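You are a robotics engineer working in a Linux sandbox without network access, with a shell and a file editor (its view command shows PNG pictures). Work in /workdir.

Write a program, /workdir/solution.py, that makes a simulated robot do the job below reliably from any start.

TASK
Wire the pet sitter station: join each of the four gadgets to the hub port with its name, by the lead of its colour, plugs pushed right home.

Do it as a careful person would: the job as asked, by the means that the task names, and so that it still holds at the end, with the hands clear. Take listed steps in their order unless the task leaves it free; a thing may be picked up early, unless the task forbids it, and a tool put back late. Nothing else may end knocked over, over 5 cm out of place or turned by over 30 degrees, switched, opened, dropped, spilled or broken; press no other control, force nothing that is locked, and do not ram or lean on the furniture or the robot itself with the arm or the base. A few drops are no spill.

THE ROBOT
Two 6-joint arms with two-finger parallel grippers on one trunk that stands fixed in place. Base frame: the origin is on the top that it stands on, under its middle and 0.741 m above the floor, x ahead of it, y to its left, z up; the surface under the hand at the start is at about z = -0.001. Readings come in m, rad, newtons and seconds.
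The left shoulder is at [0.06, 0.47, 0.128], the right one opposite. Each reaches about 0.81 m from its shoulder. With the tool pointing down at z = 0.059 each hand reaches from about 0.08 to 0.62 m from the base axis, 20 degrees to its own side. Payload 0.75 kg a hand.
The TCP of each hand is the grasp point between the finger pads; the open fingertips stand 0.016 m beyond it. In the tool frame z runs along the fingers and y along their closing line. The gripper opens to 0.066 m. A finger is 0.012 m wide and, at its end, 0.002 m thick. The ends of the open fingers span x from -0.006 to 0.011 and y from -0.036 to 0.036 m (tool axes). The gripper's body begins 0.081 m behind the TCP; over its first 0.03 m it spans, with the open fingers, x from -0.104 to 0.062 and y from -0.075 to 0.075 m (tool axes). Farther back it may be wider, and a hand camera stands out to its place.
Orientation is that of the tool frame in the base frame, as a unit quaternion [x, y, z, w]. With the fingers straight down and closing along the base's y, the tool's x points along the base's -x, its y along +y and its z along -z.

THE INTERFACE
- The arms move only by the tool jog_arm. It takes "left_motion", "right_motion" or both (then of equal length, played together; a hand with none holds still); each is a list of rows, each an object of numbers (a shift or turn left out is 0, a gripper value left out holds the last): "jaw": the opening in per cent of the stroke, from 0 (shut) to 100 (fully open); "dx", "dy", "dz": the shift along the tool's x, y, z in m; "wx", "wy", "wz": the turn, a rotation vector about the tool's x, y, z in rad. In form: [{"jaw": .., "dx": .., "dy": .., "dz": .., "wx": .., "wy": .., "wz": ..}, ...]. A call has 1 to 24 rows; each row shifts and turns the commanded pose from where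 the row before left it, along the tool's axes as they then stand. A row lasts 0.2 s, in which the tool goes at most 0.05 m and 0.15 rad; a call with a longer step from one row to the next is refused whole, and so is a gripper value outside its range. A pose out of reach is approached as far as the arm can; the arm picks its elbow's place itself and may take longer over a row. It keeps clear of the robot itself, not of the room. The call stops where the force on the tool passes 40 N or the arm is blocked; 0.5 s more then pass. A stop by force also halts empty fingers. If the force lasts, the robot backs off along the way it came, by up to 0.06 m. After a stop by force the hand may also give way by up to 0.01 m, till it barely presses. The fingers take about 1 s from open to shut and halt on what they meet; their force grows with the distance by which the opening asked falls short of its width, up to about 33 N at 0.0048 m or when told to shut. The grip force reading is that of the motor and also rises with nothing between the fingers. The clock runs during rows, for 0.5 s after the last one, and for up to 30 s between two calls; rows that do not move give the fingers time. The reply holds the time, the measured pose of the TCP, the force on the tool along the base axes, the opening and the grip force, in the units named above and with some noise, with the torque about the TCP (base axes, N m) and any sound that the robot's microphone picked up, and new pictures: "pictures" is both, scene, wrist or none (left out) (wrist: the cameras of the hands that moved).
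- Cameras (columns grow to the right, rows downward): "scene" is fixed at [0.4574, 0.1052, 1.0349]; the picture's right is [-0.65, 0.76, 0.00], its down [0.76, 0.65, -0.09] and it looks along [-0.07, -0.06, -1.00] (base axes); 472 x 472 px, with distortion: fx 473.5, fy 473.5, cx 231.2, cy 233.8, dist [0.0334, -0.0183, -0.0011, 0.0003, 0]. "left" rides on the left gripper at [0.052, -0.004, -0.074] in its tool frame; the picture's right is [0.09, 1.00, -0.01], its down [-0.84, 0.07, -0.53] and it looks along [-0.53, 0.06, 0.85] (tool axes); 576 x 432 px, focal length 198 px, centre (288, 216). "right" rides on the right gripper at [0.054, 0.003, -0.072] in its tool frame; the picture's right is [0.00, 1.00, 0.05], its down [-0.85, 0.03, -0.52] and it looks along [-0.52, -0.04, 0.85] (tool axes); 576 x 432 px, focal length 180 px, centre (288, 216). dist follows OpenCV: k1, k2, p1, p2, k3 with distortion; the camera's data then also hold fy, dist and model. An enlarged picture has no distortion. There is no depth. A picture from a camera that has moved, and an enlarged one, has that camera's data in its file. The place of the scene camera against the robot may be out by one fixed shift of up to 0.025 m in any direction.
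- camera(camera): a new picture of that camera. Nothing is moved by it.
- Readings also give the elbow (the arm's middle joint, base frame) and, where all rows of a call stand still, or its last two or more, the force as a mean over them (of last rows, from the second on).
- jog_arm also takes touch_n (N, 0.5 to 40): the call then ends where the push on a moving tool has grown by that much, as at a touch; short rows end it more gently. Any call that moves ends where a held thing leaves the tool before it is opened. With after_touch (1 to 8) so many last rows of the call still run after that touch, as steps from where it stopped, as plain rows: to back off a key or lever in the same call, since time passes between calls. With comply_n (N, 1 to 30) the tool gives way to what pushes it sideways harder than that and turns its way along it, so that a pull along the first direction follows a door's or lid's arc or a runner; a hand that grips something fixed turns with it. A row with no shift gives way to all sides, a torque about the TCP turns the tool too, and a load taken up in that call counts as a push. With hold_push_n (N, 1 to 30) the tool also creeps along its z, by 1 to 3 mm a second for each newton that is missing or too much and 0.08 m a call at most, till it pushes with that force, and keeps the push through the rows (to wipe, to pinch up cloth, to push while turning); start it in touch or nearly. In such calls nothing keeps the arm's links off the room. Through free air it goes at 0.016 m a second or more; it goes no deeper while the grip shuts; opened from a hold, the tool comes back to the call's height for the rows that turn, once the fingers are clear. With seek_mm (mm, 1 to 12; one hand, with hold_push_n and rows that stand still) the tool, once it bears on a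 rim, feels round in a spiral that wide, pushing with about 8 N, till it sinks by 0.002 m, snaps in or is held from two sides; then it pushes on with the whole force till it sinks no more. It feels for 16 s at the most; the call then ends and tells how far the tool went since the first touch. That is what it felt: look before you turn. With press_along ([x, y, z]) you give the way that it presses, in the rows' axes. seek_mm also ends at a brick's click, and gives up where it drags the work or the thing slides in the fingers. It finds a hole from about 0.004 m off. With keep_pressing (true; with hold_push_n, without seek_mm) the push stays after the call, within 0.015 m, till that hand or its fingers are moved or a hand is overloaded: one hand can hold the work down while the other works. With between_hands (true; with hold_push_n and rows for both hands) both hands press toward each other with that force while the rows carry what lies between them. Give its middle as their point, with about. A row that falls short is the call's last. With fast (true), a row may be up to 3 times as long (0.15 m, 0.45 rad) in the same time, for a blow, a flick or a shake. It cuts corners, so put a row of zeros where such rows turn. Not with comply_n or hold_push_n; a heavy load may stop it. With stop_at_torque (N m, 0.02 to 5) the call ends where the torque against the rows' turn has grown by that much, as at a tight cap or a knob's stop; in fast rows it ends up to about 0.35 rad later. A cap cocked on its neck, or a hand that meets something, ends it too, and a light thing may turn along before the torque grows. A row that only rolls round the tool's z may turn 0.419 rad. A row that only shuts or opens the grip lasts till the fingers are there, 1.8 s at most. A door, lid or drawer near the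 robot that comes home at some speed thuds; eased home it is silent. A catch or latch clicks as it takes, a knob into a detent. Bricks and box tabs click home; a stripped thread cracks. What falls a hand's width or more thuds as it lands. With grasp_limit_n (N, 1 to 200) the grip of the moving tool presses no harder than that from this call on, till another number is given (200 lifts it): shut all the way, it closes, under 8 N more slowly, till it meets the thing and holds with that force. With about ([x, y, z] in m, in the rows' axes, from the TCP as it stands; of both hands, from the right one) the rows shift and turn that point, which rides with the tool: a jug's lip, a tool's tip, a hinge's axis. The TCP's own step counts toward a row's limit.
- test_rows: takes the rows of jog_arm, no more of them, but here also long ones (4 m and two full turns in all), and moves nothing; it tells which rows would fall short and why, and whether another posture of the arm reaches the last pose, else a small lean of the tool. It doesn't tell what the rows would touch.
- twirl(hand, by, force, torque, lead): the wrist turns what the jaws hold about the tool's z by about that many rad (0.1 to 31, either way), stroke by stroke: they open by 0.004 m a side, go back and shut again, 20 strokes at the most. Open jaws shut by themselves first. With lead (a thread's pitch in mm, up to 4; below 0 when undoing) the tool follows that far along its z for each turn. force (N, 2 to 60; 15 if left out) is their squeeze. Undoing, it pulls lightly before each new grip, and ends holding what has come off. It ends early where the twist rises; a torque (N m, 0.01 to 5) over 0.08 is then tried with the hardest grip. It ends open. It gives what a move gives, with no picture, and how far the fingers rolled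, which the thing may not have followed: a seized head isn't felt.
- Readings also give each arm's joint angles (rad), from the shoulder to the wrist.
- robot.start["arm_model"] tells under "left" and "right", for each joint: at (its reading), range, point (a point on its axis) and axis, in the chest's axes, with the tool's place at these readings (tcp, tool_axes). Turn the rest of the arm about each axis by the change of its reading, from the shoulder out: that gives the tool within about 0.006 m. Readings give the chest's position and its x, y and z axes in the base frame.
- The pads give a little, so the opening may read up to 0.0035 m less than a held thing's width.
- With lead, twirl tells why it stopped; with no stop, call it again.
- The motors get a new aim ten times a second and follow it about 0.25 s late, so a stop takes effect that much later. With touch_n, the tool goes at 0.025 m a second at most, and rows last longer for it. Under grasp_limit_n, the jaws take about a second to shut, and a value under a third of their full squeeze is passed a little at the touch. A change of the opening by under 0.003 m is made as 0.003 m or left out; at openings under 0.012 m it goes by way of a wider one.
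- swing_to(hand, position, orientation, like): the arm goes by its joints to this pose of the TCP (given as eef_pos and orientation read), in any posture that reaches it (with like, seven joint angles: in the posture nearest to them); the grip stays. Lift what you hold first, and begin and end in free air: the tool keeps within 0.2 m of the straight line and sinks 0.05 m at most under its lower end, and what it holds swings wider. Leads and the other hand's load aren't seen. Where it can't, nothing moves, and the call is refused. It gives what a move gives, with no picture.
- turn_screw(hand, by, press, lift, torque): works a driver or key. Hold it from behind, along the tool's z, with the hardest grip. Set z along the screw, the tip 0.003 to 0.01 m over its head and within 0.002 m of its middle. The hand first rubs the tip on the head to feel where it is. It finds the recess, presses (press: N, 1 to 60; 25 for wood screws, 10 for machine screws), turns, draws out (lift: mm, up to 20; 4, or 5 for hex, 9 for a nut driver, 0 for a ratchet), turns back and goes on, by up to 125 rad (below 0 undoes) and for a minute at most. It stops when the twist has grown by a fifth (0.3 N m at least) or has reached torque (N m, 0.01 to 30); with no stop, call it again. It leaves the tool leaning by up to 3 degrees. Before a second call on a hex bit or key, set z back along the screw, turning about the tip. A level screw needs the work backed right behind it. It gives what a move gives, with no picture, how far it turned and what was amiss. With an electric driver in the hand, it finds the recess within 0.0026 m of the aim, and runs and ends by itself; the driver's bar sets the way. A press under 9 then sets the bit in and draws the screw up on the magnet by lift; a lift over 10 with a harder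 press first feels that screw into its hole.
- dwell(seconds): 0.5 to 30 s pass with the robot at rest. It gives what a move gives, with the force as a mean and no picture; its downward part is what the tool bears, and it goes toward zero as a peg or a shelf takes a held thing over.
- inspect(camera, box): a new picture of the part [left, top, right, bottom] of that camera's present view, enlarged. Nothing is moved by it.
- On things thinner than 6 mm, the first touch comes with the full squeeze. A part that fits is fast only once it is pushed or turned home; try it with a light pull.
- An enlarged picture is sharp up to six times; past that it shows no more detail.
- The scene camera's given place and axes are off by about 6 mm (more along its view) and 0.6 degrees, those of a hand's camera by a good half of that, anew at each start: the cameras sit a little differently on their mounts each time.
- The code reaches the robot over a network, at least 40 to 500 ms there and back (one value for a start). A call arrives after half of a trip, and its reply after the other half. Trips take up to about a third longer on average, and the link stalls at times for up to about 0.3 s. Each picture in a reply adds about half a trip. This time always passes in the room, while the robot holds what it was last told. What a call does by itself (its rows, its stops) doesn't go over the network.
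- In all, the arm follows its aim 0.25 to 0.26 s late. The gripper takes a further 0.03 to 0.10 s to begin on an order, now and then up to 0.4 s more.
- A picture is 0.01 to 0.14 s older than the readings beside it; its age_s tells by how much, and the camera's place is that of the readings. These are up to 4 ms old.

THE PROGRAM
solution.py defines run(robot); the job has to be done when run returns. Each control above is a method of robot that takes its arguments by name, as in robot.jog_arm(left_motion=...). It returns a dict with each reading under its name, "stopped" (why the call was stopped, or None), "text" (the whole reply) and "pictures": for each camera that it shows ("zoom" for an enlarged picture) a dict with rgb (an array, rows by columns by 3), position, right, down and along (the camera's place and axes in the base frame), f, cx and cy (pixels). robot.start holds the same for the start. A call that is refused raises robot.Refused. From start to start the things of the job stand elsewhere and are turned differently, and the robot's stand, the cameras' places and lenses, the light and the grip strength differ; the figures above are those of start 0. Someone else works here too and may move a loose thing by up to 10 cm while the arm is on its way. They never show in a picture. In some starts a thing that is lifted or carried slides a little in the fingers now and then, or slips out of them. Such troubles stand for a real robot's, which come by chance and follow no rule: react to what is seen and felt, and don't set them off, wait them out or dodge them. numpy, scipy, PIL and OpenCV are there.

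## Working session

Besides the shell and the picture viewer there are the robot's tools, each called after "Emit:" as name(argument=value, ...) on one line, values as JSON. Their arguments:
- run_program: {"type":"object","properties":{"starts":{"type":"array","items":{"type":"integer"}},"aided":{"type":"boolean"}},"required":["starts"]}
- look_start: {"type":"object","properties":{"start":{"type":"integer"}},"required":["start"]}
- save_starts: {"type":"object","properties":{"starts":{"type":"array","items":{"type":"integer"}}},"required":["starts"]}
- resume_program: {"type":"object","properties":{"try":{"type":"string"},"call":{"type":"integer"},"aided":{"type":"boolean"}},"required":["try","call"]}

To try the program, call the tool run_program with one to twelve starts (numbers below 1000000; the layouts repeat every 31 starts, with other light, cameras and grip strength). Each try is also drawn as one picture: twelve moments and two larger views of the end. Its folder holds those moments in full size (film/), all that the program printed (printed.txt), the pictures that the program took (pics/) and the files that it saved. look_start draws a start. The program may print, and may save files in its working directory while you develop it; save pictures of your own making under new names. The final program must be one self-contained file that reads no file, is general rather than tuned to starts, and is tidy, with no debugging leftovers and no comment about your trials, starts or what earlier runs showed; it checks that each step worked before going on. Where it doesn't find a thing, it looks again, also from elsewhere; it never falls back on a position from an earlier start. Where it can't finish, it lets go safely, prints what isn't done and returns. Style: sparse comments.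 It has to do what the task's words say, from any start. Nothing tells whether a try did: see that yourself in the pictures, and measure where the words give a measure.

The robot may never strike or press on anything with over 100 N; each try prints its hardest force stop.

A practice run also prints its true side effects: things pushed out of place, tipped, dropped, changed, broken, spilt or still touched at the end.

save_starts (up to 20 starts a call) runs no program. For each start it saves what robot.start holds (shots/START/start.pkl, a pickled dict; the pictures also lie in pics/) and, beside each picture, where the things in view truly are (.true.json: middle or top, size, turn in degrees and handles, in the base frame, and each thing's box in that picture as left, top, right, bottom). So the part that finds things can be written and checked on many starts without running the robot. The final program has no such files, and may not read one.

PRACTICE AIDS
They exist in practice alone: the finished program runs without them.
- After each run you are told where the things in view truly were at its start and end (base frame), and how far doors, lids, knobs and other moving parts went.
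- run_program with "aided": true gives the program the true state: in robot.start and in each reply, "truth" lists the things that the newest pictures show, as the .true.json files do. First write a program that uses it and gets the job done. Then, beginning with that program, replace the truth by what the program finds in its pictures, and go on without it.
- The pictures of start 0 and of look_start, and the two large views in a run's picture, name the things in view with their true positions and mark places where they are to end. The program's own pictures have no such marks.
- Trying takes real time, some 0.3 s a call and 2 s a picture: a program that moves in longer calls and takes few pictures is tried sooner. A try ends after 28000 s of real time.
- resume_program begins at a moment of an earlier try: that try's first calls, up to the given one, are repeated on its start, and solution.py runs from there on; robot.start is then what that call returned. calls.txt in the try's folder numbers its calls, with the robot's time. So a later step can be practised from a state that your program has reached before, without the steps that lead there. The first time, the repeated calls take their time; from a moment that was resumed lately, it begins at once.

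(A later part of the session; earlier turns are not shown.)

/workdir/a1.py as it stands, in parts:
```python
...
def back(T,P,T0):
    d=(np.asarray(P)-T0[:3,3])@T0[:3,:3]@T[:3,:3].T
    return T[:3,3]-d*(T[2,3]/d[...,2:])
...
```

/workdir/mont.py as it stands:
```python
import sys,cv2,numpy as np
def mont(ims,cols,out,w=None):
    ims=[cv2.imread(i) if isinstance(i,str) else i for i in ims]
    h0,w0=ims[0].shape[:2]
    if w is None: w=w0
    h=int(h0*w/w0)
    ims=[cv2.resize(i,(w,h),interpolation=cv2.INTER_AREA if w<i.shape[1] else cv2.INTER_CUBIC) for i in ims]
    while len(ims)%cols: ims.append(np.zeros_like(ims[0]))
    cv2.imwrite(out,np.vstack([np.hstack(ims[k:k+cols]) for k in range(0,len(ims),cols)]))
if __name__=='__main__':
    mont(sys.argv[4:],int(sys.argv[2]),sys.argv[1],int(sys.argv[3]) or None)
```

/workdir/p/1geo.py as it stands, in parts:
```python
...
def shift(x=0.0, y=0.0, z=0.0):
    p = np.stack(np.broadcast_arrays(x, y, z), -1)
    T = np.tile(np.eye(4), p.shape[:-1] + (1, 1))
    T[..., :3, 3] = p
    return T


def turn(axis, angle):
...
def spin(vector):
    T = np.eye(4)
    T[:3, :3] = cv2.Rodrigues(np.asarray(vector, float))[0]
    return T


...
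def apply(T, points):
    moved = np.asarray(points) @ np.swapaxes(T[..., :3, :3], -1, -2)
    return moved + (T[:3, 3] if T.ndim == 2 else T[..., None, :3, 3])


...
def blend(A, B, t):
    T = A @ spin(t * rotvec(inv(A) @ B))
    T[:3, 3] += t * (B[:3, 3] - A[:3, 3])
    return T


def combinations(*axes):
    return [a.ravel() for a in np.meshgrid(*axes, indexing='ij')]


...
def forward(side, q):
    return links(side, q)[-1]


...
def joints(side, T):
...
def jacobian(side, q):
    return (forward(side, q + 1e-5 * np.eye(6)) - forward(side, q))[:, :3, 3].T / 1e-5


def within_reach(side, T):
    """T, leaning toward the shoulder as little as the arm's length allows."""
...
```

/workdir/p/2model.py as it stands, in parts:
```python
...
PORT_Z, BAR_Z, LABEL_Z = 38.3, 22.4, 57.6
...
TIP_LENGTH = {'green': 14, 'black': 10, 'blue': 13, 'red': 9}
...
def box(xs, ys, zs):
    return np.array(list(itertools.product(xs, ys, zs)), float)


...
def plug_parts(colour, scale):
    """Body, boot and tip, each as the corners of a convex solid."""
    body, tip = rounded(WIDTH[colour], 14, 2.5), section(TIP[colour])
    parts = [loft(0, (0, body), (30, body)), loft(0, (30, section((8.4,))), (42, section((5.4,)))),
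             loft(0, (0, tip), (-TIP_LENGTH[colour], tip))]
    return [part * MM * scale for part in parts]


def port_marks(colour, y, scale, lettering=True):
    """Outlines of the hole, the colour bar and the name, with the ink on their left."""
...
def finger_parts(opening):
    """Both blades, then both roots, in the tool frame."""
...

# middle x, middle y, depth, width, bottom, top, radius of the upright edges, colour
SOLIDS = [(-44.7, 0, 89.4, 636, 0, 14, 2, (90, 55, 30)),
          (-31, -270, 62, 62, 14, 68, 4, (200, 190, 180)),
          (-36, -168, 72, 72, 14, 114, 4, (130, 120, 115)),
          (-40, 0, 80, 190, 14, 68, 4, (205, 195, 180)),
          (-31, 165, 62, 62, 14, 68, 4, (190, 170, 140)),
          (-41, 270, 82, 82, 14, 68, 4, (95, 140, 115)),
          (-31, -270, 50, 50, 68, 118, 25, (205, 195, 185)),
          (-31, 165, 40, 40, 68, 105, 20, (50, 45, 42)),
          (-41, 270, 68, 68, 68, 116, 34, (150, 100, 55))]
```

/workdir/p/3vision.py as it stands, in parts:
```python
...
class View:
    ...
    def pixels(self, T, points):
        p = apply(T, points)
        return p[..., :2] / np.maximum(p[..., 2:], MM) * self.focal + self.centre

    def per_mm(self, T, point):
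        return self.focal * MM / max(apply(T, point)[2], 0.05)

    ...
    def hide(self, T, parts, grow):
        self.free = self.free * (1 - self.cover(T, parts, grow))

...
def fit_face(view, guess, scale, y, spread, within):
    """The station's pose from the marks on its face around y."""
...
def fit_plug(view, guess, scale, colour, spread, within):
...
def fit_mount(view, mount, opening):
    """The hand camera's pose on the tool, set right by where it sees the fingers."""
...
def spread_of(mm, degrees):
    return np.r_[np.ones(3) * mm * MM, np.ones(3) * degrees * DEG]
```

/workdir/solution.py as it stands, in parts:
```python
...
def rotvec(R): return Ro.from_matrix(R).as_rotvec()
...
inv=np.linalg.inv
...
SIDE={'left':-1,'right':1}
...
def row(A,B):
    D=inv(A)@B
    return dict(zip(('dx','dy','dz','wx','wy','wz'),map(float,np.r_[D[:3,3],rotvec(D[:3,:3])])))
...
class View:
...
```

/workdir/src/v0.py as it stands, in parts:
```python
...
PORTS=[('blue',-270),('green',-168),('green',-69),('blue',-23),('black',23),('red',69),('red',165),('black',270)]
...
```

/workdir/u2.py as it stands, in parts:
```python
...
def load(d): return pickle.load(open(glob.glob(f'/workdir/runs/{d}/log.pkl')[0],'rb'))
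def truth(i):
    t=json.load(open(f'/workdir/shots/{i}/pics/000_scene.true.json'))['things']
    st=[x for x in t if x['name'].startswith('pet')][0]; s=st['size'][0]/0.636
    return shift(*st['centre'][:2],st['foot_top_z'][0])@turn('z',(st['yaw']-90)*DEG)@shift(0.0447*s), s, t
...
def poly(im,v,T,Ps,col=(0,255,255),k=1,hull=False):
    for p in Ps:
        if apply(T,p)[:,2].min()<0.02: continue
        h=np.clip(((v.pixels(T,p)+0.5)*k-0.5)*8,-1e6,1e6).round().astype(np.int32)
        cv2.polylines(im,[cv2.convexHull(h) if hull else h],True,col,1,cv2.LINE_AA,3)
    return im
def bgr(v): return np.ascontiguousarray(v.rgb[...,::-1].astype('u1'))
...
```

View /workdir/v/m.png

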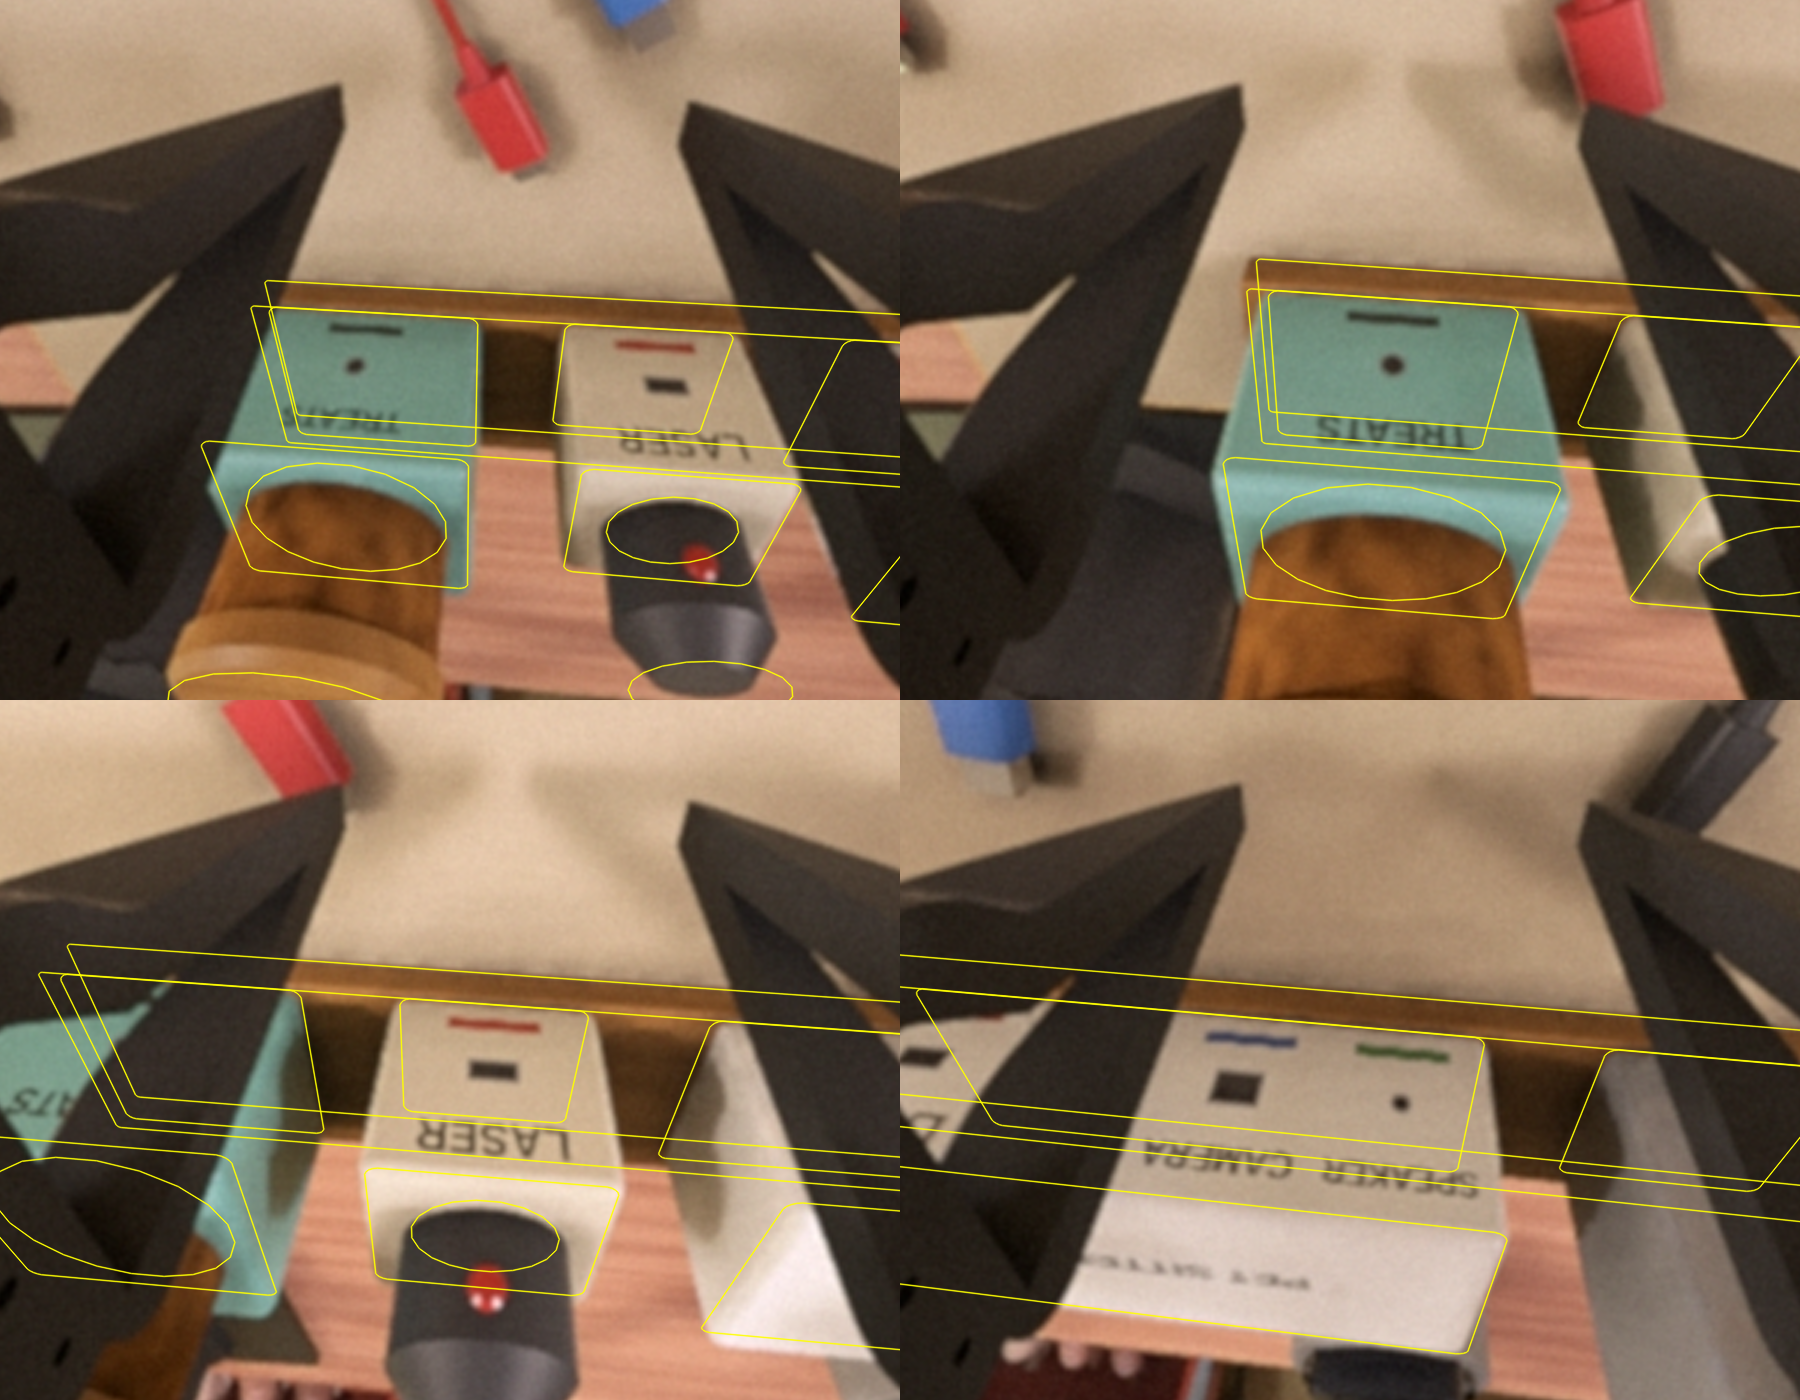

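```bash
cd /workdir && python3 - <<'EOF'
s=open('p/2model.py').read()
s=s[:s.index('\n\n# middle x')]
s+='''

# middle x, middle y, depth, width, bottom, top, radius of the upright edges, colour
SOLIDS = [(-44.7, 0, 89.4, 636, 0, 14, 3, (90, 55, 30)),
          (-32, -270, 64, 64, 14, 70, 4, (200, 190, 180)),
          (-37, -168, 74, 74, 14, 114, 4, (130, 120, 115)),
          (-40, 0, 80, 190, 14, 68, 4, (205, 195, 180)),
          (-32, 165, 64, 64, 14, 70, 4, (190, 170, 140)),
          (-42, 270, 84, 84, 14, 74, 4, (95, 140, 115)),
          (-32, -270, 50, 50, 70, 118, 25, (205, 195, 185)),
          (-32, 165, 42, 42, 70, 104, 21, (50, 45, 42)),
          (-42, 270, 70, 70, 74, 116, 35, (150, 100, 55))]
# lower and upper corners, in the tool frame: slide rail, camera, bracket, wrist
HOUSING = [((-40, -75, -112), (18, 75, -83)), ((35, -25, -120), (72, 25, -72)),
           ((-120, -28, -140), (-65, 28, -94)), ((-65, -35, -190), (35, 35, -112))]


def edge_points(corners, count):
    return np.vstack([np.linspace(a, b, count) for a, b in itertools.combinations(corners, 2)])


def blade_points(opening):
    edges = [(0, 6), (1, 4), (2, 5), (3, 5)]
    along = np.array([0, 0.1, 0.2, 0.3, 0.42, 0.55, 0.7, 0.85, 1, 1.2])[:, None]
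    return np.vstack([b[i] + along * (b[j] - b[i]) for b in finger_parts(opening)[:2] for i, j in edges])


def housing_points():
    return np.unique(np.vstack([edge_points(box(*zip(*part)), 3) for part in HOUSING]), axis=0) * MM


def station_distance(points, scale):
    """Distance of points in the station frame from the station; below zero inside it."""
    x, y, z = np.moveaxis(points.astype(np.float32) / np.float32(MM * scale), -1, 0)
    nearest = np.inf
    for cx, cy, depth, width, _, top, radius, _ in SOLIDS:
        a, b = abs(x - cx) - depth / 2 + radius, abs(y - cy) - width / 2 + radius
        a = np.hypot(np.maximum(a, 0), np.maximum(b, 0)) + np.minimum(np.maximum(a, b), 0) - radius
        b = z - top
        nearest = np.minimum(nearest, np.hypot(np.maximum(a, 0), np.maximum(b, 0)) + np.minimum(np.maximum(a, b), 0))
    return nearest * MM * scale
'''
open('p/2model.py','w').write(s)
EOF
cat > p/5hand.py <<'EOF'


# ---------------------------------------------------------------- one arm with its camera

class Setback(Exception):
    """A step did not work."""


class Hand:
    """Poses are true ones: the readings, set right by what the hand's camera last saw."""
    STROKE = 0.066
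    STIFFNESS = np.array([50, 265, 227, 30, 60, 10])
    FRICTION = np.array([0.004, 0.011, 0.008, 0.003, 0.003, 0.004])
    SAG = np.array([0, -0.008, 0, 0, 0, 0])

    def __init__(self, robot, name):
        self.robot, self.name, self.side = robot, name, SIDE[name]
        self.note(robot.start)
        self.aim = joints(self.side, self.read)
        self.lag = self.SAG + np.outer((-1, 1), self.FRICTION)
        self.lens = View(robot.start['pictures'][name])
        self.given_mount = inv(self.read) @ self.lens.pose
        self.mount = fit_mount(self.lens, self.given_mount, self.opening)
        self.offset, self.tilt = np.zeros(3), np.eye(4)

    def note(self, reply):
        self.read = shift(*reply[self.name + '_eef_pos'])
        self.read[:3, :3] = Rotation.from_quat(reply[self.name + '_orientation']).as_matrix()
        self.force = np.array(reply[self.name + '_wrist_force'])
        self.opening = reply[self.name + '_width']

    @property
    def angles(self):
        return joints(self.side, self.read)

    @property
    def pose(self):
        T = self.tilt @ self.read
        T[:3, 3] = self.read[:3, 3] + self.offset
        return T

    def seen_at(self, T):
        self.offset = T[:3, 3] - self.read[:3, 3]
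        self.tilt = spin(rotvec(T @ inv(self.read)))

    def reading_for(self, T):
        R = inv(self.tilt) @ T
        R[..., :3, 3] = T[..., :3, 3] - self.offset
        return R

    def angles_for(self, T):
        return joints(self.side, within_reach(self.side, self.reading_for(T)))

    def play(self, aims, opening=None, **options):
        """Command these joint angles in turn, at least one row for each."""
        rows = []
        for aim in np.clip(aims, LOW, HIGH):
            for count in itertools.count(1):
                path = forward(self.side, np.linspace(self.aim, aim, count + 1))
                steps = inv(path[:-1]) @ path[1:]
                if norm(steps[:, :3, 3], axis=1).max() < 0.04 and norm(rotvec(steps), axis=1).max() < 0.145:
                    break
            for step in np.c_[steps[:, :3, 3], rotvec(steps)].tolist():
                rows.append(dict(zip(('dx', 'dy', 'dz', 'wx', 'wy', 'wz'), step)))
            self.aim = aim
        if opening is not None:
            rows[0]['jaw'] = float(np.clip(100 * opening / self.STROKE, 0, 100))
        for i in range(0, len(rows), 24):
            reply = self.robot.jog_arm(**{self.name + '_motion': rows[i:i + 24]}, **options)
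            self.note(reply)
            if reply['stopped'] or 'out of reach' in reply['text']:
                self.aim = self.angles
                raise Setback(f"{self.name} arm stopped: {reply['stopped'] or 'out of reach'}")
        return reply

    def follow(self, path, opening=None):
        """Take the joints along a path, each aimed ahead by what its friction holds it back."""
        at, aim, aims = self.angles, self.aim, []
        start, way = at, np.zeros(6, int)
        for q in path:
            moving = abs(q - at) > 0.0005
            way = np.where(moving, q > at, way)
            lag = self.lag[way, range(6)]
            if not aims:
                aims.append(np.where(moving, at + lag, aim))
            aim, at = np.where(moving, q + lag, aim), np.where(moving, q, at)
            aims.append(aim)
        self.play(aims + [aim], opening)
        lag = np.clip(self.aim - self.angles, -0.04, 0.04)
        for j in np.flatnonzero((self.angles - start) * (2 * way - 1) > 0.002):
            self.lag[way[j], j] += 0.5 * (lag[j] - self.lag[way[j], j])

    def move(self, *goals, pace=0.03, opening=None):
        """Straight lines through the goals, pace metres to a row."""
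        path, at, roll = [], self.pose, self.aim[5]
        for goal in goals:
            step = inv(at) @ goal
            count = int(max(norm(step[:3, 3]) / pace, norm(rotvec(step)) / 0.12)) + 1
            for t in np.arange(1, count + 1) / count:
                q = self.angles_for(blend(at, goal, t))
                roll = q[5] = np.unwrap([roll, q[5]])[1]
                path.append(q)
            at = goal
        self.follow(path, opening)

    def settle(self, goal, tolerance, pace=0.01):
        for _ in range(5):
            self.move(goal, pace=pace)
            if norm(self.pose[:3, 3] - goal[:3, 3]) < tolerance:
                break

    def jaws(self, opening):
        self.play([self.aim] * 2, opening)

    def strain(self, force):
        """How far the soft joints must be aimed past their places for the tool to exert a force."""
        return jacobian(self.side, self.angles).T @ force / self.STIFFNESS

    def look(self, points=None):
        """A picture with the fingers masked; given points, one enlarged around them."""
        if points is None:
            view = View(self.robot.camera(camera=self.name)['pictures'][self.name])
        else:
            uv = self.lens.pixels(inv(self.pose @ self.mount), points)
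            low = np.clip(uv.min(0), 0, self.lens.size - 40)
            high = np.clip(uv.max(0), low + 40, self.lens.size)
            view = View(self.robot.inspect(camera=self.name, box=np.r_[low, high].astype(int).tolist())['pictures']['zoom'])
        self.read = view.pose @ inv(self.given_mount)
        view.hide(inv(self.mount), finger_parts(self.opening), view.focal / 130 + 1)
        return view
EOF
cat > p/rec.py <<'EOF'
import pickle
np.set_printoptions(precision=1,suppress=True,linewidth=200)
def six(T): return np.r_[T[:3,3]/MM,rotvec(T)/DEG].round(1)
class Rec:
    def __init__(s,robot): s.r=robot; s.start=robot.start; s.Refused=robot.Refused; s.log=[('start',{},robot.start,None)]; s.hands=[]; s.f=open('log.txt','w')
    def __getattr__(s,n):
        def f(**k):
            r=getattr(s.r,n)(**k); s.log.append((n,k,r,{h.name:dict(aim=h.aim.copy(),mount=h.mount,opening=h.opening) for h in s.hands}))
            for l in r['text'].split('\n'):
                if any(w in l for w in ('sound','heard','click','thud','mic')): s.say('   SOUND',l)
            return r
        return f
    def say(s,*a): print('%d'%(len(s.log)-1),*a,file=s.f,flush=True)
    def save(s): pickle.dump(s.log,open('log.pkl','wb'))
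EOF
cat > p/x1.py <<'EOF'
def grip(pitch,back,depth=0.0055):
    return shift(back,0,-depth)@turn('y',-pitch)@turn('x',np.pi)@shift(-0.0036,0,-0.0156)
def run(robot):
    robot=Rec(robot); say=robot.say
    st=[t for t in robot.start['truth'] if t['name'].startswith('pet')][0]; s=st['size'][0]/0.636
    S=shift(*st['centre'][:2],st['foot_top_z'][0])@turn('z',(st['yaw']-90)*DEG)@shift(0.0447*s)
    H={h:Hand(robot,h) for h in SIDE}; robot.hands=list(H.values()); PARK=np.array([0.3,-0.3,1.6,0,1.8,-2.2])
    def tr(name,near=None):
        for n,k,r,_ in robot.log[::-1]:
            t=[t for t in r.get('truth',[]) if t['name'].startswith(name)]
            if t: return min(t,key=lambda t:0 if near is None else norm(np.array(t['centre'])-near))
    def locate(a,v,y,sp,within):
        g=inv(a.pose@a.mount)@S; T,q=fit_face(v,g,s,y,sp,within); P=shift(0,y,0.04)
        if q>0.6: a.seen_at(S@inv(T)@inv(a.mount))
        return '%.2f %s'%(q,six(inv(g@P)@T@P))
    try:
        for a in H.values(): a.follow([PARK])
        T0=robot.camera(camera='scene')['truth']
        for h,c,near,py,hy in JOBS:
            a=H[h]; b=H['left' if h=='right' else 'right']; say('=====',h,c,py)
            t=min([t for t in T0 if t['name']==c+' plug'],key=lambda t:abs(apply(inv(S),t['centre'])[1]-near*MM))
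            P=shift(*t['centre'][:2],S[2,3]+0.007*s)@turn('z',(t['yaw']-90)*DEG)@shift(-(42-TIP_LENGTH[c])/2000*s); y=(inv(S)@P)[1,3]
            a.follow([a.angles_for(S@shift(0.1,y,0.2)@turn('x',np.pi))],0.066); a.move(S@shift(0.09,y,0.07)@turn('x',np.pi))
            say('face',locate(a,a.look(),y,spread_of(8,3),25))
            G=grip(-8*DEG,0.021); tl=TIP_LENGTH[c]*MM*s
            a.move(shift(z=0.03)@P@G,opening=0.036)
            for dz in (0.018,0):
                v=a.look(apply(P,box([-30,60],[-30,30],[0])*MM)); g=inv(a.pose@a.mount)@P; T,q=fit_plug(v,g,s,c,spread_of([6,6,3],[1,1,6]),15); say('plug %.2f'%q,six(inv(g)@T)); P=a.pose@a.mount@T
                a.settle(shift(z=dz)@P@G,0.001); say(' at',six(inv(shift(z=dz)@P@G)@a.pose),a.force)
            a.jaws(0); say('grip',a.opening); held=inv(G)
            a.move(shift(z=0.035)@a.pose,pace=0.015)
            Port=S@shift(0,py*MM*s,PORT_Z*MM*s)
            a.move(Port@shift(tl+0.03)@inv(held),pace=0.02)
            say('face',locate(a,a.look(),py*MM*s,spread_of(4,1.5),12))
            top=(114 if hy<-120 else 68)*MM*s
            B=S@shift(-0.04,hy*MM*s,top)@turn('x',b.side*30*DEG)@turn('z',b.side*90*DEG+np.pi)@turn('x',np.pi)@turn('z',np.pi*0.8*b.side)@shift(z=-0.0156)
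            b.follow([b.angles_for(shift(z=0.13)@B)],0); b.move(shift(z=0.025)@B); f0=b.force
            for i in range(16):
                b.play([b.aim+b.angles_for(shift(z=-0.004)@b.pose)-b.angles])
                if b.force[2]-f0[2]>6: break
            for i in range(5):
                say(' hold',six(inv(S)@b.pose)[:3],b.force,(b.aim-b.angles)*1000)
                b.play([b.aim+b.strain(0.7*(b.force-[0,0,28]))]*3)
            say(' hold',six(inv(S)@b.pose)[:3],b.force,(b.aim-b.angles)*1000)
            def check(tag):
                nonlocal held
                v=a.look(np.vstack([apply(Port,box([0],[-20,20],[-20,27])*MM),apply(a.pose@held,box([0,44],[-10,10],[0])*MM)]))
                g=inv(a.mount)@held; T,q=fit_plug(v,g,s,c,spread_of([3,1,3],[2,5,2]),5); held=a.mount@T
                v.hide(T,plug_parts(c,s),v.per_mm(T,np.zeros(3))); f=locate(a,v,py*MM*s,spread_of(2,0.5),8)
                E=inv(Port)@a.pose@held@shift(-tl); t=tr(c+' plug',a.pose[:3,3]); u=tr('pet')
                robot.log[-1][2]['pictures']['zoom'].update(TP=T,TS=inv(a.pose@a.mount)@S,col=c)
                say(tag,'tip',six(E),'F',a.force,'held %.2f'%q,six(G@held),'face',f,'true',(apply(inv(Port),t['centre'])/MM-[(42+TIP_LENGTH[c])/2*s,0,0]).round(),t['yaw'],t['tilt'],'st',np.round((np.array(u['centre'])-st['centre'])*1000)[:2],u['yaw']-st['yaw'])
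                return E
            for gap in (0.02,0.012,0.006,0.003):
                check('gap'); goal=Port@shift(tl+gap)@inv(held); a.move(goal,pace=0.005); say('    land',six(inv(Port)@a.pose@held@shift(-tl-gap)))
            check('gap')
            a.move(Port@shift(tl-0.003)@inv(held),pace=0.003); check('touch')
            lag=a.aim-a.angles
            for F in (3,6,9,12,15,18,21,24,27,30):
                x=(inv(Port)@a.pose@held)[0,3]; q=a.angles_for(Port@shift(x)@inv(held)); q2=a.angles_for(Port@shift(x-0.002)@inv(held))
                a.play([q+a.SAG+a.FRICTION*np.clip((q2-q)/0.001,-1,1)+a.strain(-F*Port[:3,0])]*3); check('push %d'%F)
                if norm(a.force)>32: break
            a.play(np.linspace(a.aim,a.angles+a.SAG,4)); check('relax')
            a.jaws(0.032); held0=held; check('open')
            a.move(shift(0.01,0,0.05)@a.pose,pace=0.015); a.look()
            b.play(np.linspace(b.aim,b.angles+b.SAG,4)); b.move(shift(z=0.13)@b.pose); b.follow([PARK])
            a.move(shift(0.0,0,0.1)@a.pose); a.follow([PARK])
    finally: robot.save()
JOBS=[('left','red',200,165,60),('right','green',-250,-69,80),('left','blue',170,-23,-168),('right','black',-170,23,80)][:3]
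EOF
cat p/[1-8]*.py p/rec.py p/x1.py > solution.py
```

```text
(no output)
```

Emit:
run_program(starts=[4,10], aided=true)

```text
start 4: the program crashed; ended at 153 s after 136 calls; force stops 0; side effects: sitter station is still touched; sitter speaker lead b is still touched; picture: runs/010_start4/film.png
truly, at the start (base frame, m): green lead middle [0.462, -0.282, 0.005]; green plug middle [0.311, -0.303, 0.009], turned 109.0 degrees; green plug middle [0.417, -0.211, 0.009], turned 75.0 degrees; black lead middle [0.478, -0.045, 0.005]; black plug middle [0.404, -0.136, 0.009], turned 92.0 degrees; black plug middle [0.364, -0.02, 0.009], turned 133.0 degrees; blue lead middle [0.496, 0.15, 0.005]; blue plug middle [0.39, 0.087, 0.009], turned 126.0 degrees; blue plug middle [0.422, 0.146, 0.009], turned 146.0 degrees; red lead middle [0.511, 0.322, 0.005]; red plug middle [0.377, 0.233, 0.009], turned 114.0 degrees; red plug middle [0.452, 0.429, 0.009], turned 79.0 degrees; pet sitter station middle [0.262, 0.049, 0.058], turned 84.0 degrees; wiring board middle [0.381, 0.037, -0.003], turned 84.0 degrees
truly, at the end (base frame, m): green lead middle [0.396, -0.143, 0.018]; green plug middle [0.312, -0.302, 0.009], turned 135.0 degrees; green plug middle [0.309, -0.022, 0.042], turned 84.0 degrees; black lead middle [0.478, -0.045, 0.005]; black plug middle [0.403, -0.136, 0.009], turned 94.0 degrees; black plug middle [0.364, -0.02, 0.009], turned 131.0 degrees; blue lead middle [0.497, 0.149, 0.005]; blue plug middle [0.389, 0.086, 0.009], turned 123.0 degrees; blue plug middle [0.421, 0.147, 0.009], turned 143.0 degrees; red lead middle [0.479, 0.267, 0.008]; red plug middle [0.352, 0.209, 0.011], turned 75.0 degrees; red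 plug middle [0.447, 0.426, 0.009], turned 32.0 degrees; pet sitter station middle [0.255, 0.049, 0.058], turned 83.0 degrees; wiring board middle [0.381, 0.037, -0.003], turned 84.0 degrees
Traceback (most recent call last):
  File "solution.py", line 652, in run
    a.play([q+a.SAG+a.FRICTION*np.clip((q2-q)/0.001,-1,1)+a.strain(-F*Port[:3,0])]*3); check('push %d'%F)
    ~~~~~~^^^^^^^^^^^^^^^^^^^^^^^^^^^^^^^^^^^^^^^^^^^^^^^^^^^^^^^^^^^^^^^^^^^^^^^^^^^
  File "solution.py", line 520, in play
    raise Setback(f"{self.name} arm stopped: {reply['stopped'] or 'out of reach'}")
<run_path>.Setback: right arm stopped: stopped in row 3 (right hand): the arm was blocked; the commanded pose is now the measured one

start 10: the program crashed; ended at 77 s after 70 calls; force stops 1, the hardest at 40 N; side effects: sitter station is still touched; sitter laser lead a is still touched; sitter laser lead is still touched; picture: runs/010_start10/film.png
truly, at the start (base frame, m): green lead middle [0.542, -0.204, 0.011]; green plug middle [0.467, -0.296, 0.015], turned 94.0 degrees; green plug middle [0.423, -0.197, 0.015], turned 121.0 degrees; black lead middle [0.508, -0.005, 0.011]; black plug middle [0.386, -0.051, 0.015], turned 95.0 degrees; black plug middle [0.421, 0.072, 0.015], turned 77.0 degrees; blue lead middle [0.532, 0.205, 0.011]; blue plug middle [0.438, 0.129, 0.015], turned 132.0 degrees; blue plug middle [0.421, 0.244, 0.015], turned 87.0 degrees; red lead middle [0.53, 0.378, 0.011]; red plug middle [0.409, 0.276, 0.015], turned 124.0 degrees; red plug middle [0.452, 0.455, 0.015], turned 97.0 degrees; pet sitter station middle [0.281, 0.068, 0.066], turned 91.0 degrees; wiring board middle [0.401, 0.07, 0.004], turned 91.0 degrees
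truly, at the end (base frame, m): green lead middle [0.542, -0.204, 0.011]; green plug middle [0.466, -0.296, 0.015], turned 95.0 degrees; green plug middle [0.423, -0.197, 0.015], turned 122.0 degrees; black lead middle [0.508, -0.005, 0.011]; black plug middle [0.385, -0.052, 0.015], turned 94.0 degrees; black plug middle [0.42, 0.072, 0.015], turned 78.0 degrees; blue lead middle [0.532, 0.204, 0.011]; blue plug middle [0.437, 0.128, 0.015], turned 130.0 degrees; blue plug middle [0.421, 0.243, 0.015], turned 89.0 degrees; red lead middle [0.47, 0.3, 0.038]; red plug middle [0.339, 0.228, 0.063], turned 89.0 degrees; red plug middle [0.446, 0.451, 0.015], turned 44.0 degrees; pet sitter station middle [0.28, 0.067, 0.066], turned 91.0 degrees; wiring board middle [0.4, 0.07, 0.004], turned 91.0 degrees
Traceback (most recent call last):
  File "solution.py", line 652, in run
    a.play([q+a.SAG+a.FRICTION*np.clip((q2-q)/0.001,-1,1)+a.strain(-F*Port[:3,0])]*3); check('push %d'%F)
    ~~~~~~^^^^^^^^^^^^^^^^^^^^^^^^^^^^^^^^^^^^^^^^^^^^^^^^^^^^^^^^^^^^^^^^^^^^^^^^^^^
  File "solution.py", line 520, in play
    raise Setback(f"{self.name} arm stopped: {reply['stopped'] or 'out of reach'}")
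<run_path>.Setback: left arm stopped: stopped in row 3 (left hand): the force on the tool passed its limit at 40 N (the readings are from after the stop); the commanded pose is now the measured one
```

```bash
cd /workdir && cat runs/010_start4/log.txt runs/010_start10/log.txt | tr -s ' ' | sed 's/\[ /[/g' | cut -c1-215; cat > show.py <<'EOF'
from u2 import *
run=sys.argv[1]; L=load(run); s=truth(int(run.split('start')[1])%31)[1]; ims=[]
for i in map(int,sys.argv[2:]):
    while not L[i][2].get('pictures'): i+=1
    for name,c in L[i][2]['pictures'].items():
        v=View(c); im=bgr(v); s=c.get('s',s)
        if 'TS' in c: poly(im,v,c['TS'],sum([port_marks(a,b,s) for a,b in PORTS],[]))
        if 'TP' in c: poly(im,v,c['TP'],plug_parts(c['col'],s),(255,255,0),hull=True)
        cv2.putText(im,str(i),(5,25),0,0.9,(255,255,255),2); ims.append(cv2.copyMakeBorder(im,0,0,0,max(0,im.shape[0]*4//3-im.shape[1]),0))
mont(ims,min(4,len(ims)),'v/m.png',440)
EOF
```

```text
3 ===== left red 165
6 face 0.95 [-2.9 -4.4 1.4 1. 1.6 1.5]
8 plug 0.83 [2.4 0.4 -0.4 -0.3 0.4 0.3]
11 at [-0.3 0.3 0.8 0.2 -0.2 -0.1] [2.9 -1.2 -0.6]
12 plug 0.89 [-0.1 -0. -0. -0.2 0.8 0.4]
17 at [-1.7 0.4 -2.4 0.1 -0.4 0.3] [-4.9 2.5 12.2]
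18 grip 0.0157
21 face 0.99 [1.1 1.6 1.8 -0. -0.6 0.2]
35 hold [-41.7 52.1 75.2] [-2.2 -3.8 11.2] [-0.7 22.5 13.3 -2.6 -8.3 -1.5]
36 hold [-41.8 52. 75.2] [2.7 6.1 20.7] [5.3 53.6 28.3 -13.9 30.6 -0.9]
37 hold [-41.8 52. 75.3] [0.3 0.7 22.7] [1.2 64.3 32.4 -16.2 24.4 2.4]
38 hold [-41.8 52.1 75.3] [0.6 1.1 28.7] [-0.8 72.4 39.2 -12.4 28.4 -3.3]
39 hold [-41.8 52.1 75.3] [0.1 -0.5 28. ] [-2.3 71.1 37.3 -12.1 25.1 -3.3]
40 hold [-41.8 52.1 75.3] [-1.2 0.7 25.8] [-4.5 70.9 38.3 -13.1 24.9 -2.3]
41 gap tip [29.9 -2. -6.9 0.2 1.6 -0.4] F [-2.3 1.2 0.6] held 0.89 [0.3 -0.2 -2.1 -0.1 0.6 -0.1] face 0.99 [-0.1 -0.4 -0. -0.2 -0.3 0.2] true [30. -3. -4.] 84.0 89 st [0. 0.] 0.0
42 land [0.3 0.7 -2. 0.2 -0.1 -0.3]
43 gap tip [20.2 0.2 -1.8 0.9 -0.1 -1. ] F [3.2 -2.5 -0.6] held 0.86 [0.6 -0. -1.8 0.7 0.3 -0.6] face 1.00 [-0.1 0.3 -0. -0.1 -0.2 0.2] true [20. -1. 1.] 84.0 88 st [0. 0.] 0.0
44 land [0.7 0.4 -0.8 0.2 -0.2 -0. ]
45 gap tip [12.6 0.2 -1.1 0.6 -0.5 -0.3] F [2.4 -1.5 -0.6] held 0.78 [0.6 0. -1.9 1.2 -0.3 -0.8] face 1.00 [0.2 0. -0. -0. -0.2 0.1] true [12. -1. 2.] 85.0 88 st [0. 0.] 0.0
46 land [-0.4 0.2 -0.9 -0. -0. 0.3]
47 gap tip [5.4 0.2 -1.2 0.2 0.5 0.2] F [3.2 -2.4 -1.8] held 0.84 [0.6 0. -2. 1.5 -0.3 -0.8] face 1.00 [0.1 -0.1 0.1 -0. -0.4 -0. ] true [5. -1. 2.] 85.0 88 st [0. 0.] 0.0
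48 land [0.5 -0.2 -0.5 0.2 0.1 -0. ]
49 gap tip [3.3 -0.4 -0.6 0.3 0.2 -0.1] F [2.1 -1.7 -0.7] held 0.86 [0.6 0. -2. 1.8 -0.6 -0.9] face 1.00 [-0. -0.3 -0.1 -0. -0.3 -0. ] true [3. -1. 3.] 85.0 88 st [0. 0.] 0.0
51 touch tip [-1.4 -0. -0.8 0. -1.4 -0. ] F [4. -2.4 -1.4] held 0.83 [0.7 0.1 -2.5 2. -1.9 -1. ] face 0.00 [0. 0. -0. 0. -0. 0.] true [-2. -2. 3.] 85.0 86 st [0. 0.] 0.0
53 push 3 tip [-3.8 -0.2 -0.7 0.1 -1.4 0. ] F [4.9 0.9 -8.1] held 0.87 [0.6 0.1 -3. 2.2 -2.7 -1.2] face 0.00 [-0. 0. -0. 0. -0. 0.] true [-4. -1. 3.] 85.0 86 st [0. 0.] 0.0
55 push 6 tip [-4.3 0.1 -0.7 0.1 -3.9 0.5] F [8.7 0.7 -6.9] held 0.88 [0.9 0.1 -4.3 2.4 -5.9 -1. ] face 0.00 [-0. 0. -0. -0. -0. -0.] true [-4. -1. 4.] 86.0 83 st [0. 0.] 0.0
57 push 9 tip [-4.2 0. -0.8 0.1 -6.9 0.6] F [12.3 1.6 -6.7] held 0.89 [1.7 0. -6.7 2.3 -12. -0.6] face 0.00 [0. 0. -0. -0. 0. 0.] true [-4. -1. 5.] 86.0 80 st [0. 0.] 0.0
59 push 12 tip [-4.5 0.1 -0.4 -0. -6.9 0.3] F [13.4 4. -7.1] held 0.90 [2.8 -0. -9. 2.1 -18.3 -0.4] face 0.00 [-0. 0. 0. 0. 0. -0.] true [-4. -1. 5.] 85.0 80 st [0. 0.] 0.0
61 push 15 tip [-4.4 -0.1 -0.2 -0.3 -7.8 0.6] F [17.9 5.1 -5.7] held 0.90 [4.4 -0.1 -11.2 1.5 -25.3 0. ] face 0.00 [0. 0. 0. 0. -0. 0.] true [-4. -1. 6.] 85.0 80 st [-1. 0.] 0.0
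63 push 18 tip [-5.3 0.4 -0. 0.2 -7.9 -0.1] F [21.9 4.2 -6.6] held 0.90 [6.1 -0.1 -13.8 1.3 -32.5 0. ] face 0.00 [-0. -0. 0. -0. -0. -0.] true [-4. -1. 6.] 85.0 79 st [-1. 0.] 0.0
65 push 21 tip [-7.6 0.5 -0.5 0.4 -10.9 -1.1] F [25. 4.8 -2.1] held 0.79 [8.3 -0.1 -17.9 1.4 -42.8 -0.6] face 0.00 [-0. -0. -0. -0. -0. -0.] true [-5. -1. 7.] 85.0 75 st [-1. 0.] 0.0
67 push 24 tip [-20.1 -0.1 9.9 0.4 2.5 -1.7] F [17.6 10.9 4. ] held 0.37 [9. -0. -21. 1.4 -42.1 -0.1] face 0.62 [-0.5 1.1 0.6 0.4 -0. 0.2] true [-8. -1. 15.] 84.0 53 st [-1. 0.] 0.0
69 push 27 tip [-24.3 -0.5 8.8 -0.1 0.2 -0.6] F [32.9 4. 6.6] held 0.45 [9.4 -0.1 -23. 1.3 -42.9 0.4] face 0.67 [-0.1 0.1 0.1 0.1 -0. -0. ] true [-10. -1. 18.] 85.0 44 st [-1. 0.] 0.0
71 relax tip [-25.4 -0.6 8.6 -0.6 0.4 -0.1] F [1.1 -0.5 -0.4] held 0.45 [8.7 -0.1 -24.2 1. -42.6 0.5] face 0.67 [0. -0.6 -0. 0.1 0. -0.2] true [-10. -1. 19.] 85.0 43 st [-1. 0.] 0.0
73 open tip [-18.7 -1.6 1.5 -0.4 2.8 -0. ] F [1.6 -0.3 -0.6] held 0.16 [18.3 -0.8 -24.7 1.6 -39.6 0.7] face 1.00 [0.5 -0.2 0.5 0.3 0.4 -0. ] true [7. 13. -27.] 75.0 83 st [-1. 0.] 0.0
81 ===== right green -69
84 face 1.00 [3.2 -4. -4. -2.6 -1.7 0.5]
86 plug 0.82 [-0.4 -1.1 -1.3 -0.5 0.1 0.7]
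91 at [-2. -2. -0.1 -0.1 -0.2 -0.5] [-1.2 -0.8 -1.2]
92 plug 0.83 [-0.9 0.5 -0.4 -0.3 0.5 -0.2]
97 at [-1.2 -1.3 -1.9 0.1 0.1 -0.2] [0.1 0.2 5.8]
98 grip 0.0119
101 face 1.00 [0.5 0.9 -1.3 -0.1 0. 0. ]
111 hold [-40.9 80.4 79.4] [-1.9 4.6 12.1] [1. 18.8 3.6 1.5 -2.6 -2. ]
112 hold [-40.9 80.4 79.4] [-1.9 -1.7 18.6] [-3.9 35.7 24.9 -26. 11.6 3.1]
113 hold [-41. 80.3 79.2] [1.9 0.3 31. ] [6.4 46.1 34.4 -21.1 20.7 -7.2]
114 hold [-41. 80.3 79.3] [-1.5 0.1 27.6] [-3.5 43.1 30.5 -20.2 15.4 -7.5]
115 hold [-41. 80.3 79.3] [1. -1.9 24.4] [3.3 43.6 32. -18.9 18.8 -7.5]
116 hold [-41. 80.3 79.3] [1.6 -1.5 26. ] [4.2 47.1 33.4 -20.6 16.5 -7.5]
117 gap tip [30.3 -3.2 -0.2 -0.9 4.3 1.2] F [-3.7 -5.2 -0.7] held 0.85 [0.5 0. 1.6 -0.8 3.3 0.9] face 1.00 [-0.4 0.2 -0.2 -0.7 -1. -0.1] true [31. -2. -0.] 84.0 93 st [-1. 0.] 0.0
118 land [0.9 -0.6 -3.4 -0.8 0. 0.3]
119 gap tip [20.5 -1.6 -3.9 -2. 1.7 0.6] F [3.4 4.7 -0.9] held 0.86 [0.2 -0.1 1.4 -1.6 4.4 1.2] face 1.00 [0.1 0.6 0.6 0.2 -0.4 0.2] true [22. -1. -1.] 83.0 89 st [-1. 0.] 0.0
120 land [1.2 -0.7 -2.2 -0.1 -0.2 0. ]
121 gap tip [13.2 -0.9 -1.9 -0.4 0.5 -0.2] F [3.4 4.4 -0.5] held 0.83 [0.2 -0. 1.5 -1.5 4.8 0.9] face 1.00 [-0.1 -0.1 0.1 0.2 -0.1 0.1] true [14. -1. 1.] 83.0 87 st [-1. 0.] 0.0
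122 land [0.6 -0.8 -0.4 -0.1 -0. -0.5]
123 gap tip [6.6 -1.5 -0.3 -0.2 -0.2 -0.5] F [2.9 5.5 -0.9] held 0.77 [0.3 -0. 1.7 -1.2 4.5 0.8] face 1.00 [0.1 0. 0.1 0.1 -0.1 0. ] true [8. -2. 3.] 83.0 87 st [-1. 0.] 0.0
124 land [1.5 -0.8 -0.4 -0.1 -0.1 -0.3]
125 gap tip [4.2 -1.4 -0.4 -0.3 -0.3 -0.2] F [2. 2. -0.8] held 0.84 [0.3 -0. 1.5 -1.1 4.3 0.8] face 0.00 [-0. 0. -0. -0. -0. 0.] true [5. -1. 3.] 83.0 87 st [-1. 0.] 0.0
127 touch tip [-2.6 -0.2 -0.4 -0.2 -0.7 0. ] F [2.6 5.5 -1. ] held 0.81 [0.3 -0. 1.5 -1. 4. 0.8] face 0.00 [-0. 0. 0. -0. -0. -0.] true [-1. 1. 3.] 83.0 87 st [-1. 0.] 0.0
129 push 3 tip [-2.6 -0.5 -0.6 -0.4 -0.7 -0.1] F [6.1 1. -5.2] held 0.80 [0.3 0. 1.3 -1.2 3.6 0.6] face 0.00 [0. -0. 0. -0. -0. -0.] true [-2. -1. 3.] 83.0 87 st [-1. 0.] 0.0
131 push 6 tip [-2.7 -0.6 -0.6 -0.3 -0.2 -0.1] F [10.6 0.6 -4.3] held 0.80 [0.2 0. 1. -1.4 3.7 0.6] face 0.00 [-0. 0. -0. -0. -0. -0.] true [-2. -1. 3.] 83.0 87 st [-1. 0.] 0.0
133 push 9 tip [-2.9 -0.7 -0.5 -0.3 -1. -0.3] F [15.6 0.1 -4.4] held 0.79 [0.1 0.1 0.4 -1.2 2.8 0.5] face 0.00 [0. 0. 0. 0. -0. -0.] true [-2. -1. 4.] 83.0 85 st [-1. 0.] 0.0
135 push 12 tip [-7.2 -0.8 -1.9 -0.4 -3. 0.5] F [18.6 -3.8 -9.4] held 0.79 [0.4 -0. -0.7 -1.3 -0.2 0.7] face 0.00 [-0. 0. -0. -0. -0. 0.] true [-6. 0. 4.] 84.0 84 st [-1. 0.] 0.0
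3 ===== left red 165
6 face 1.00 [-2.5 4.7 4.8 0.5 3. -2.1]
8 plug 0.89 [1.4 -2.1 0.9 -0.7 0.8 0.9]
13 at [-0.2 0.1 1.6 0. -0. -0.2] [3.2 -0.9 -1.4]
14 plug 0.87 [-0.4 0.1 -0.4 -0.7 0.4 0.1]
19 at [-0.4 1.9 -0.8 -0.2 0. 0.2] [-2.7 1. 0. ]
20 grip 0.0165
23 face 0.97 [0.9 0.3 2.5 -0.6 -0.4 0. ]
37 hold [-39.8 55. 73.7] [0.5 -0.2 8.5] [2.3 13.9 12.1 2.7 -0.3 -4.8]
38 hold [-39.8 55. 73.9] [-0.5 1.5 17.8] [-4.2 47.8 34. -11.7 22. -4.6]
39 hold [-39.7 54.7 73.9] [3.4 4.4 26.8] [4.4 65.5 44.5 -15. 30.6 -5.2]
40 hold [-39.7 54.9 73.9] [-1.8 1.8 27.3] [-10.2 66.1 43.5 -19.2 19.7 -5.6]
41 hold [-39.6 54.7 73.9] [-0.8 -5.3 28.9] [9.5 67.9 42.7 -6.7 20.2 -6.7]
42 hold [-39.7 54.8 73.9] [0.9 1.4 27.8] [-0.5 66.5 46.5 -12.5 28.1 -3.9]
43 gap tip [27.2 -1.4 -1.1 0.2 0.7 0.2] F [-2.9 2. 0.3] held 0.85 [-1.4 -0.3 -0.8 -0.7 0.4 0.1] face 1.00 [0.4 0. 0. -0. 0.2 0. ] true [28. -2. 0.] 91.0 89 st [0. 0.] 0.0
44 land [1.4 0.2 -0.9 -0.1 -0.1 0.4]
45 gap tip [21. 0.2 -0.4 0.2 0.9 0.4] F [3.3 -1.6 -0.2] held 0.84 [-1.7 -0.4 -1.1 -0.4 1.1 0.1] face 1.00 [-0. 0.2 -0.5 0.1 -0.2 -0. ] true [22. -1. 2.] 92.0 89 st [0. 0.] 0.0
46 land [0.3 0.7 -0.2 0.2 -0.3 -0. ]
47 gap tip [11.9 0.5 0.1 0.4 0.7 0. ] F [3. -1.6 -2.3] held 0.82 [-1.7 -0.4 -1.1 -0.1 1.6 0.2] face 1.00 [0.2 -0.1 -0. 0.1 -0.3 0. ] true [13. -1. 2.] 91.0 88 st [0. 0.] 0.0
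48 land [0.6 1.3 -1. 0.1 0.1 0.1]
49 gap tip [6.1 1.1 -0.4 -0.1 0.7 0.1] F [3.5 -1.5 -1.2] held 0.86 [-1.8 -0.4 -1.1 -0.3 1.9 0.1] face 1.00 [-0. 0.2 -0.1 0.1 -0.4 -0. ] true [7. 0. 2.] 91.0 87 st [0. 0.] 0.0
50 land [-0.4 -0.3 -0.2 -0. 0.3 0.2]
51 gap tip [2.5 -0.2 0.5 -0.2 0.2 0.3] F [3.5 -1.9 -0.9] held 0.86 [-1.6 -0.4 -1. -0.6 1.4 0.2] face 1.00 [0.2 -0. -0.2 0. -0.2 -0. ] true [3. -2. 3.] 91.0 87 st [0. 0.] 0.0
53 touch tip [-2.2 -0.3 -1. 0.1 -1.9 -0.2] F [5.1 -1.7 -0.7] held 0.85 [-1.7 -0.4 -1.7 -0.3 -0.2 0.1] face 0.00 [0. 0. 0. 0. -0. 0.] true [-1. -2. 3.] 91.0 85 st [0. 0.] 0.0
55 push 3 tip [-4.4 -0.3 -0.6 0.5 -5. -0.3] F [2.4 3.1 -6.7] held 0.85 [-1.5 -0.3 -3.7 0.1 -4.6 -0.3] face 0.00 [0. 0. 0. -0. -0. -0.] true [-3. -2. 4.] 91.0 81 st [0. 0.] 0.0
57 push 6 tip [-4.8 -0.7 -0.5 -0.1 -7.8 -0.1] F [9.2 1.3 -5.3] held 0.86 [-1.1 -0.3 -7. 0.4 -11.2 -0.5] face 0.00 [0. -0. -0. -0. -0. 0.] true [-3. -2. 5.] 91.0 78 st [0. 0.] 0.0
59 push 9 tip [-5.4 -1.3 0.8 -0.4 -5.3 -0.2] F [12. 4.3 -4.5] held 0.89 [-0.5 -0.3 -9. 0.2 -15.7 -0.6] face 0.00 [-0. -0. 0. 0. 0. -0.] true [-3. -2. 4.] 91.0 81 st [0. 0.] 0.0
61 push 12 tip [-5.8 -1.4 0.8 -0.8 -8. -0.6] F [15.4 5. -3.1] held 0.89 [0.7 -0.3 -12.2 -0.1 -22.7 -1.1] face 0.00 [-0. 0. 0. -0. 0. 0.] true [-4. -2. 6.] 91.0 78 st [0. 0.] 0.0
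63 push 15 tip [-5.9 -1.7 2.2 -0.4 -7.4 -0.8] F [19.1 5.9 -2.9] held 0.89 [2.2 -0.2 -14.4 -0.3 -29. -1.6] face 0.00 [0. 0. 0. -0. -0. -0.] true [-4. -2. 5.] 91.0 79 st [0. 0.] 0.0
65 push 18 tip [-5.1 -1.3 3.1 -0.5 -9.2 -1.7] F [20.9 6.9 -1.5] held 0.85 [5.3 0.1 -15.8 -0.6 -37.3 -2.6] face 0.24 [2.1 -0.8 0.8 -0.1 0. -0. ] true [-4. -2. 6.] 90.0 78 st [-1. 0.] 0.0
67 push 21 tip [-10. -1. 1.8 1.3 -8.5 -1. ] F [22.6 10.6 1.1] held 0.70 [8.1 -0.5 -16.9 -1.3 -45.4 -2.3] face 0.98 [1.9 -1.2 5. -2. 0.2 -0.1] true [-4. -3. 7.] 90.0 73 st [-1. -1.] 0.0
69 push 24 tip [-21.8 -0.4 9.6 2.5 2.5 -1.9] F [19.4 13.8 1.3] held 0.51 [9.1 0.3 -19.9 0. -43.9 -1.4] face 0.52 [1.4 -0.6 0.6 -0.3 -0.1 -0.1] true [-8. -4. 15.] 88.0 53 st [-1. -1.] 0.0
```

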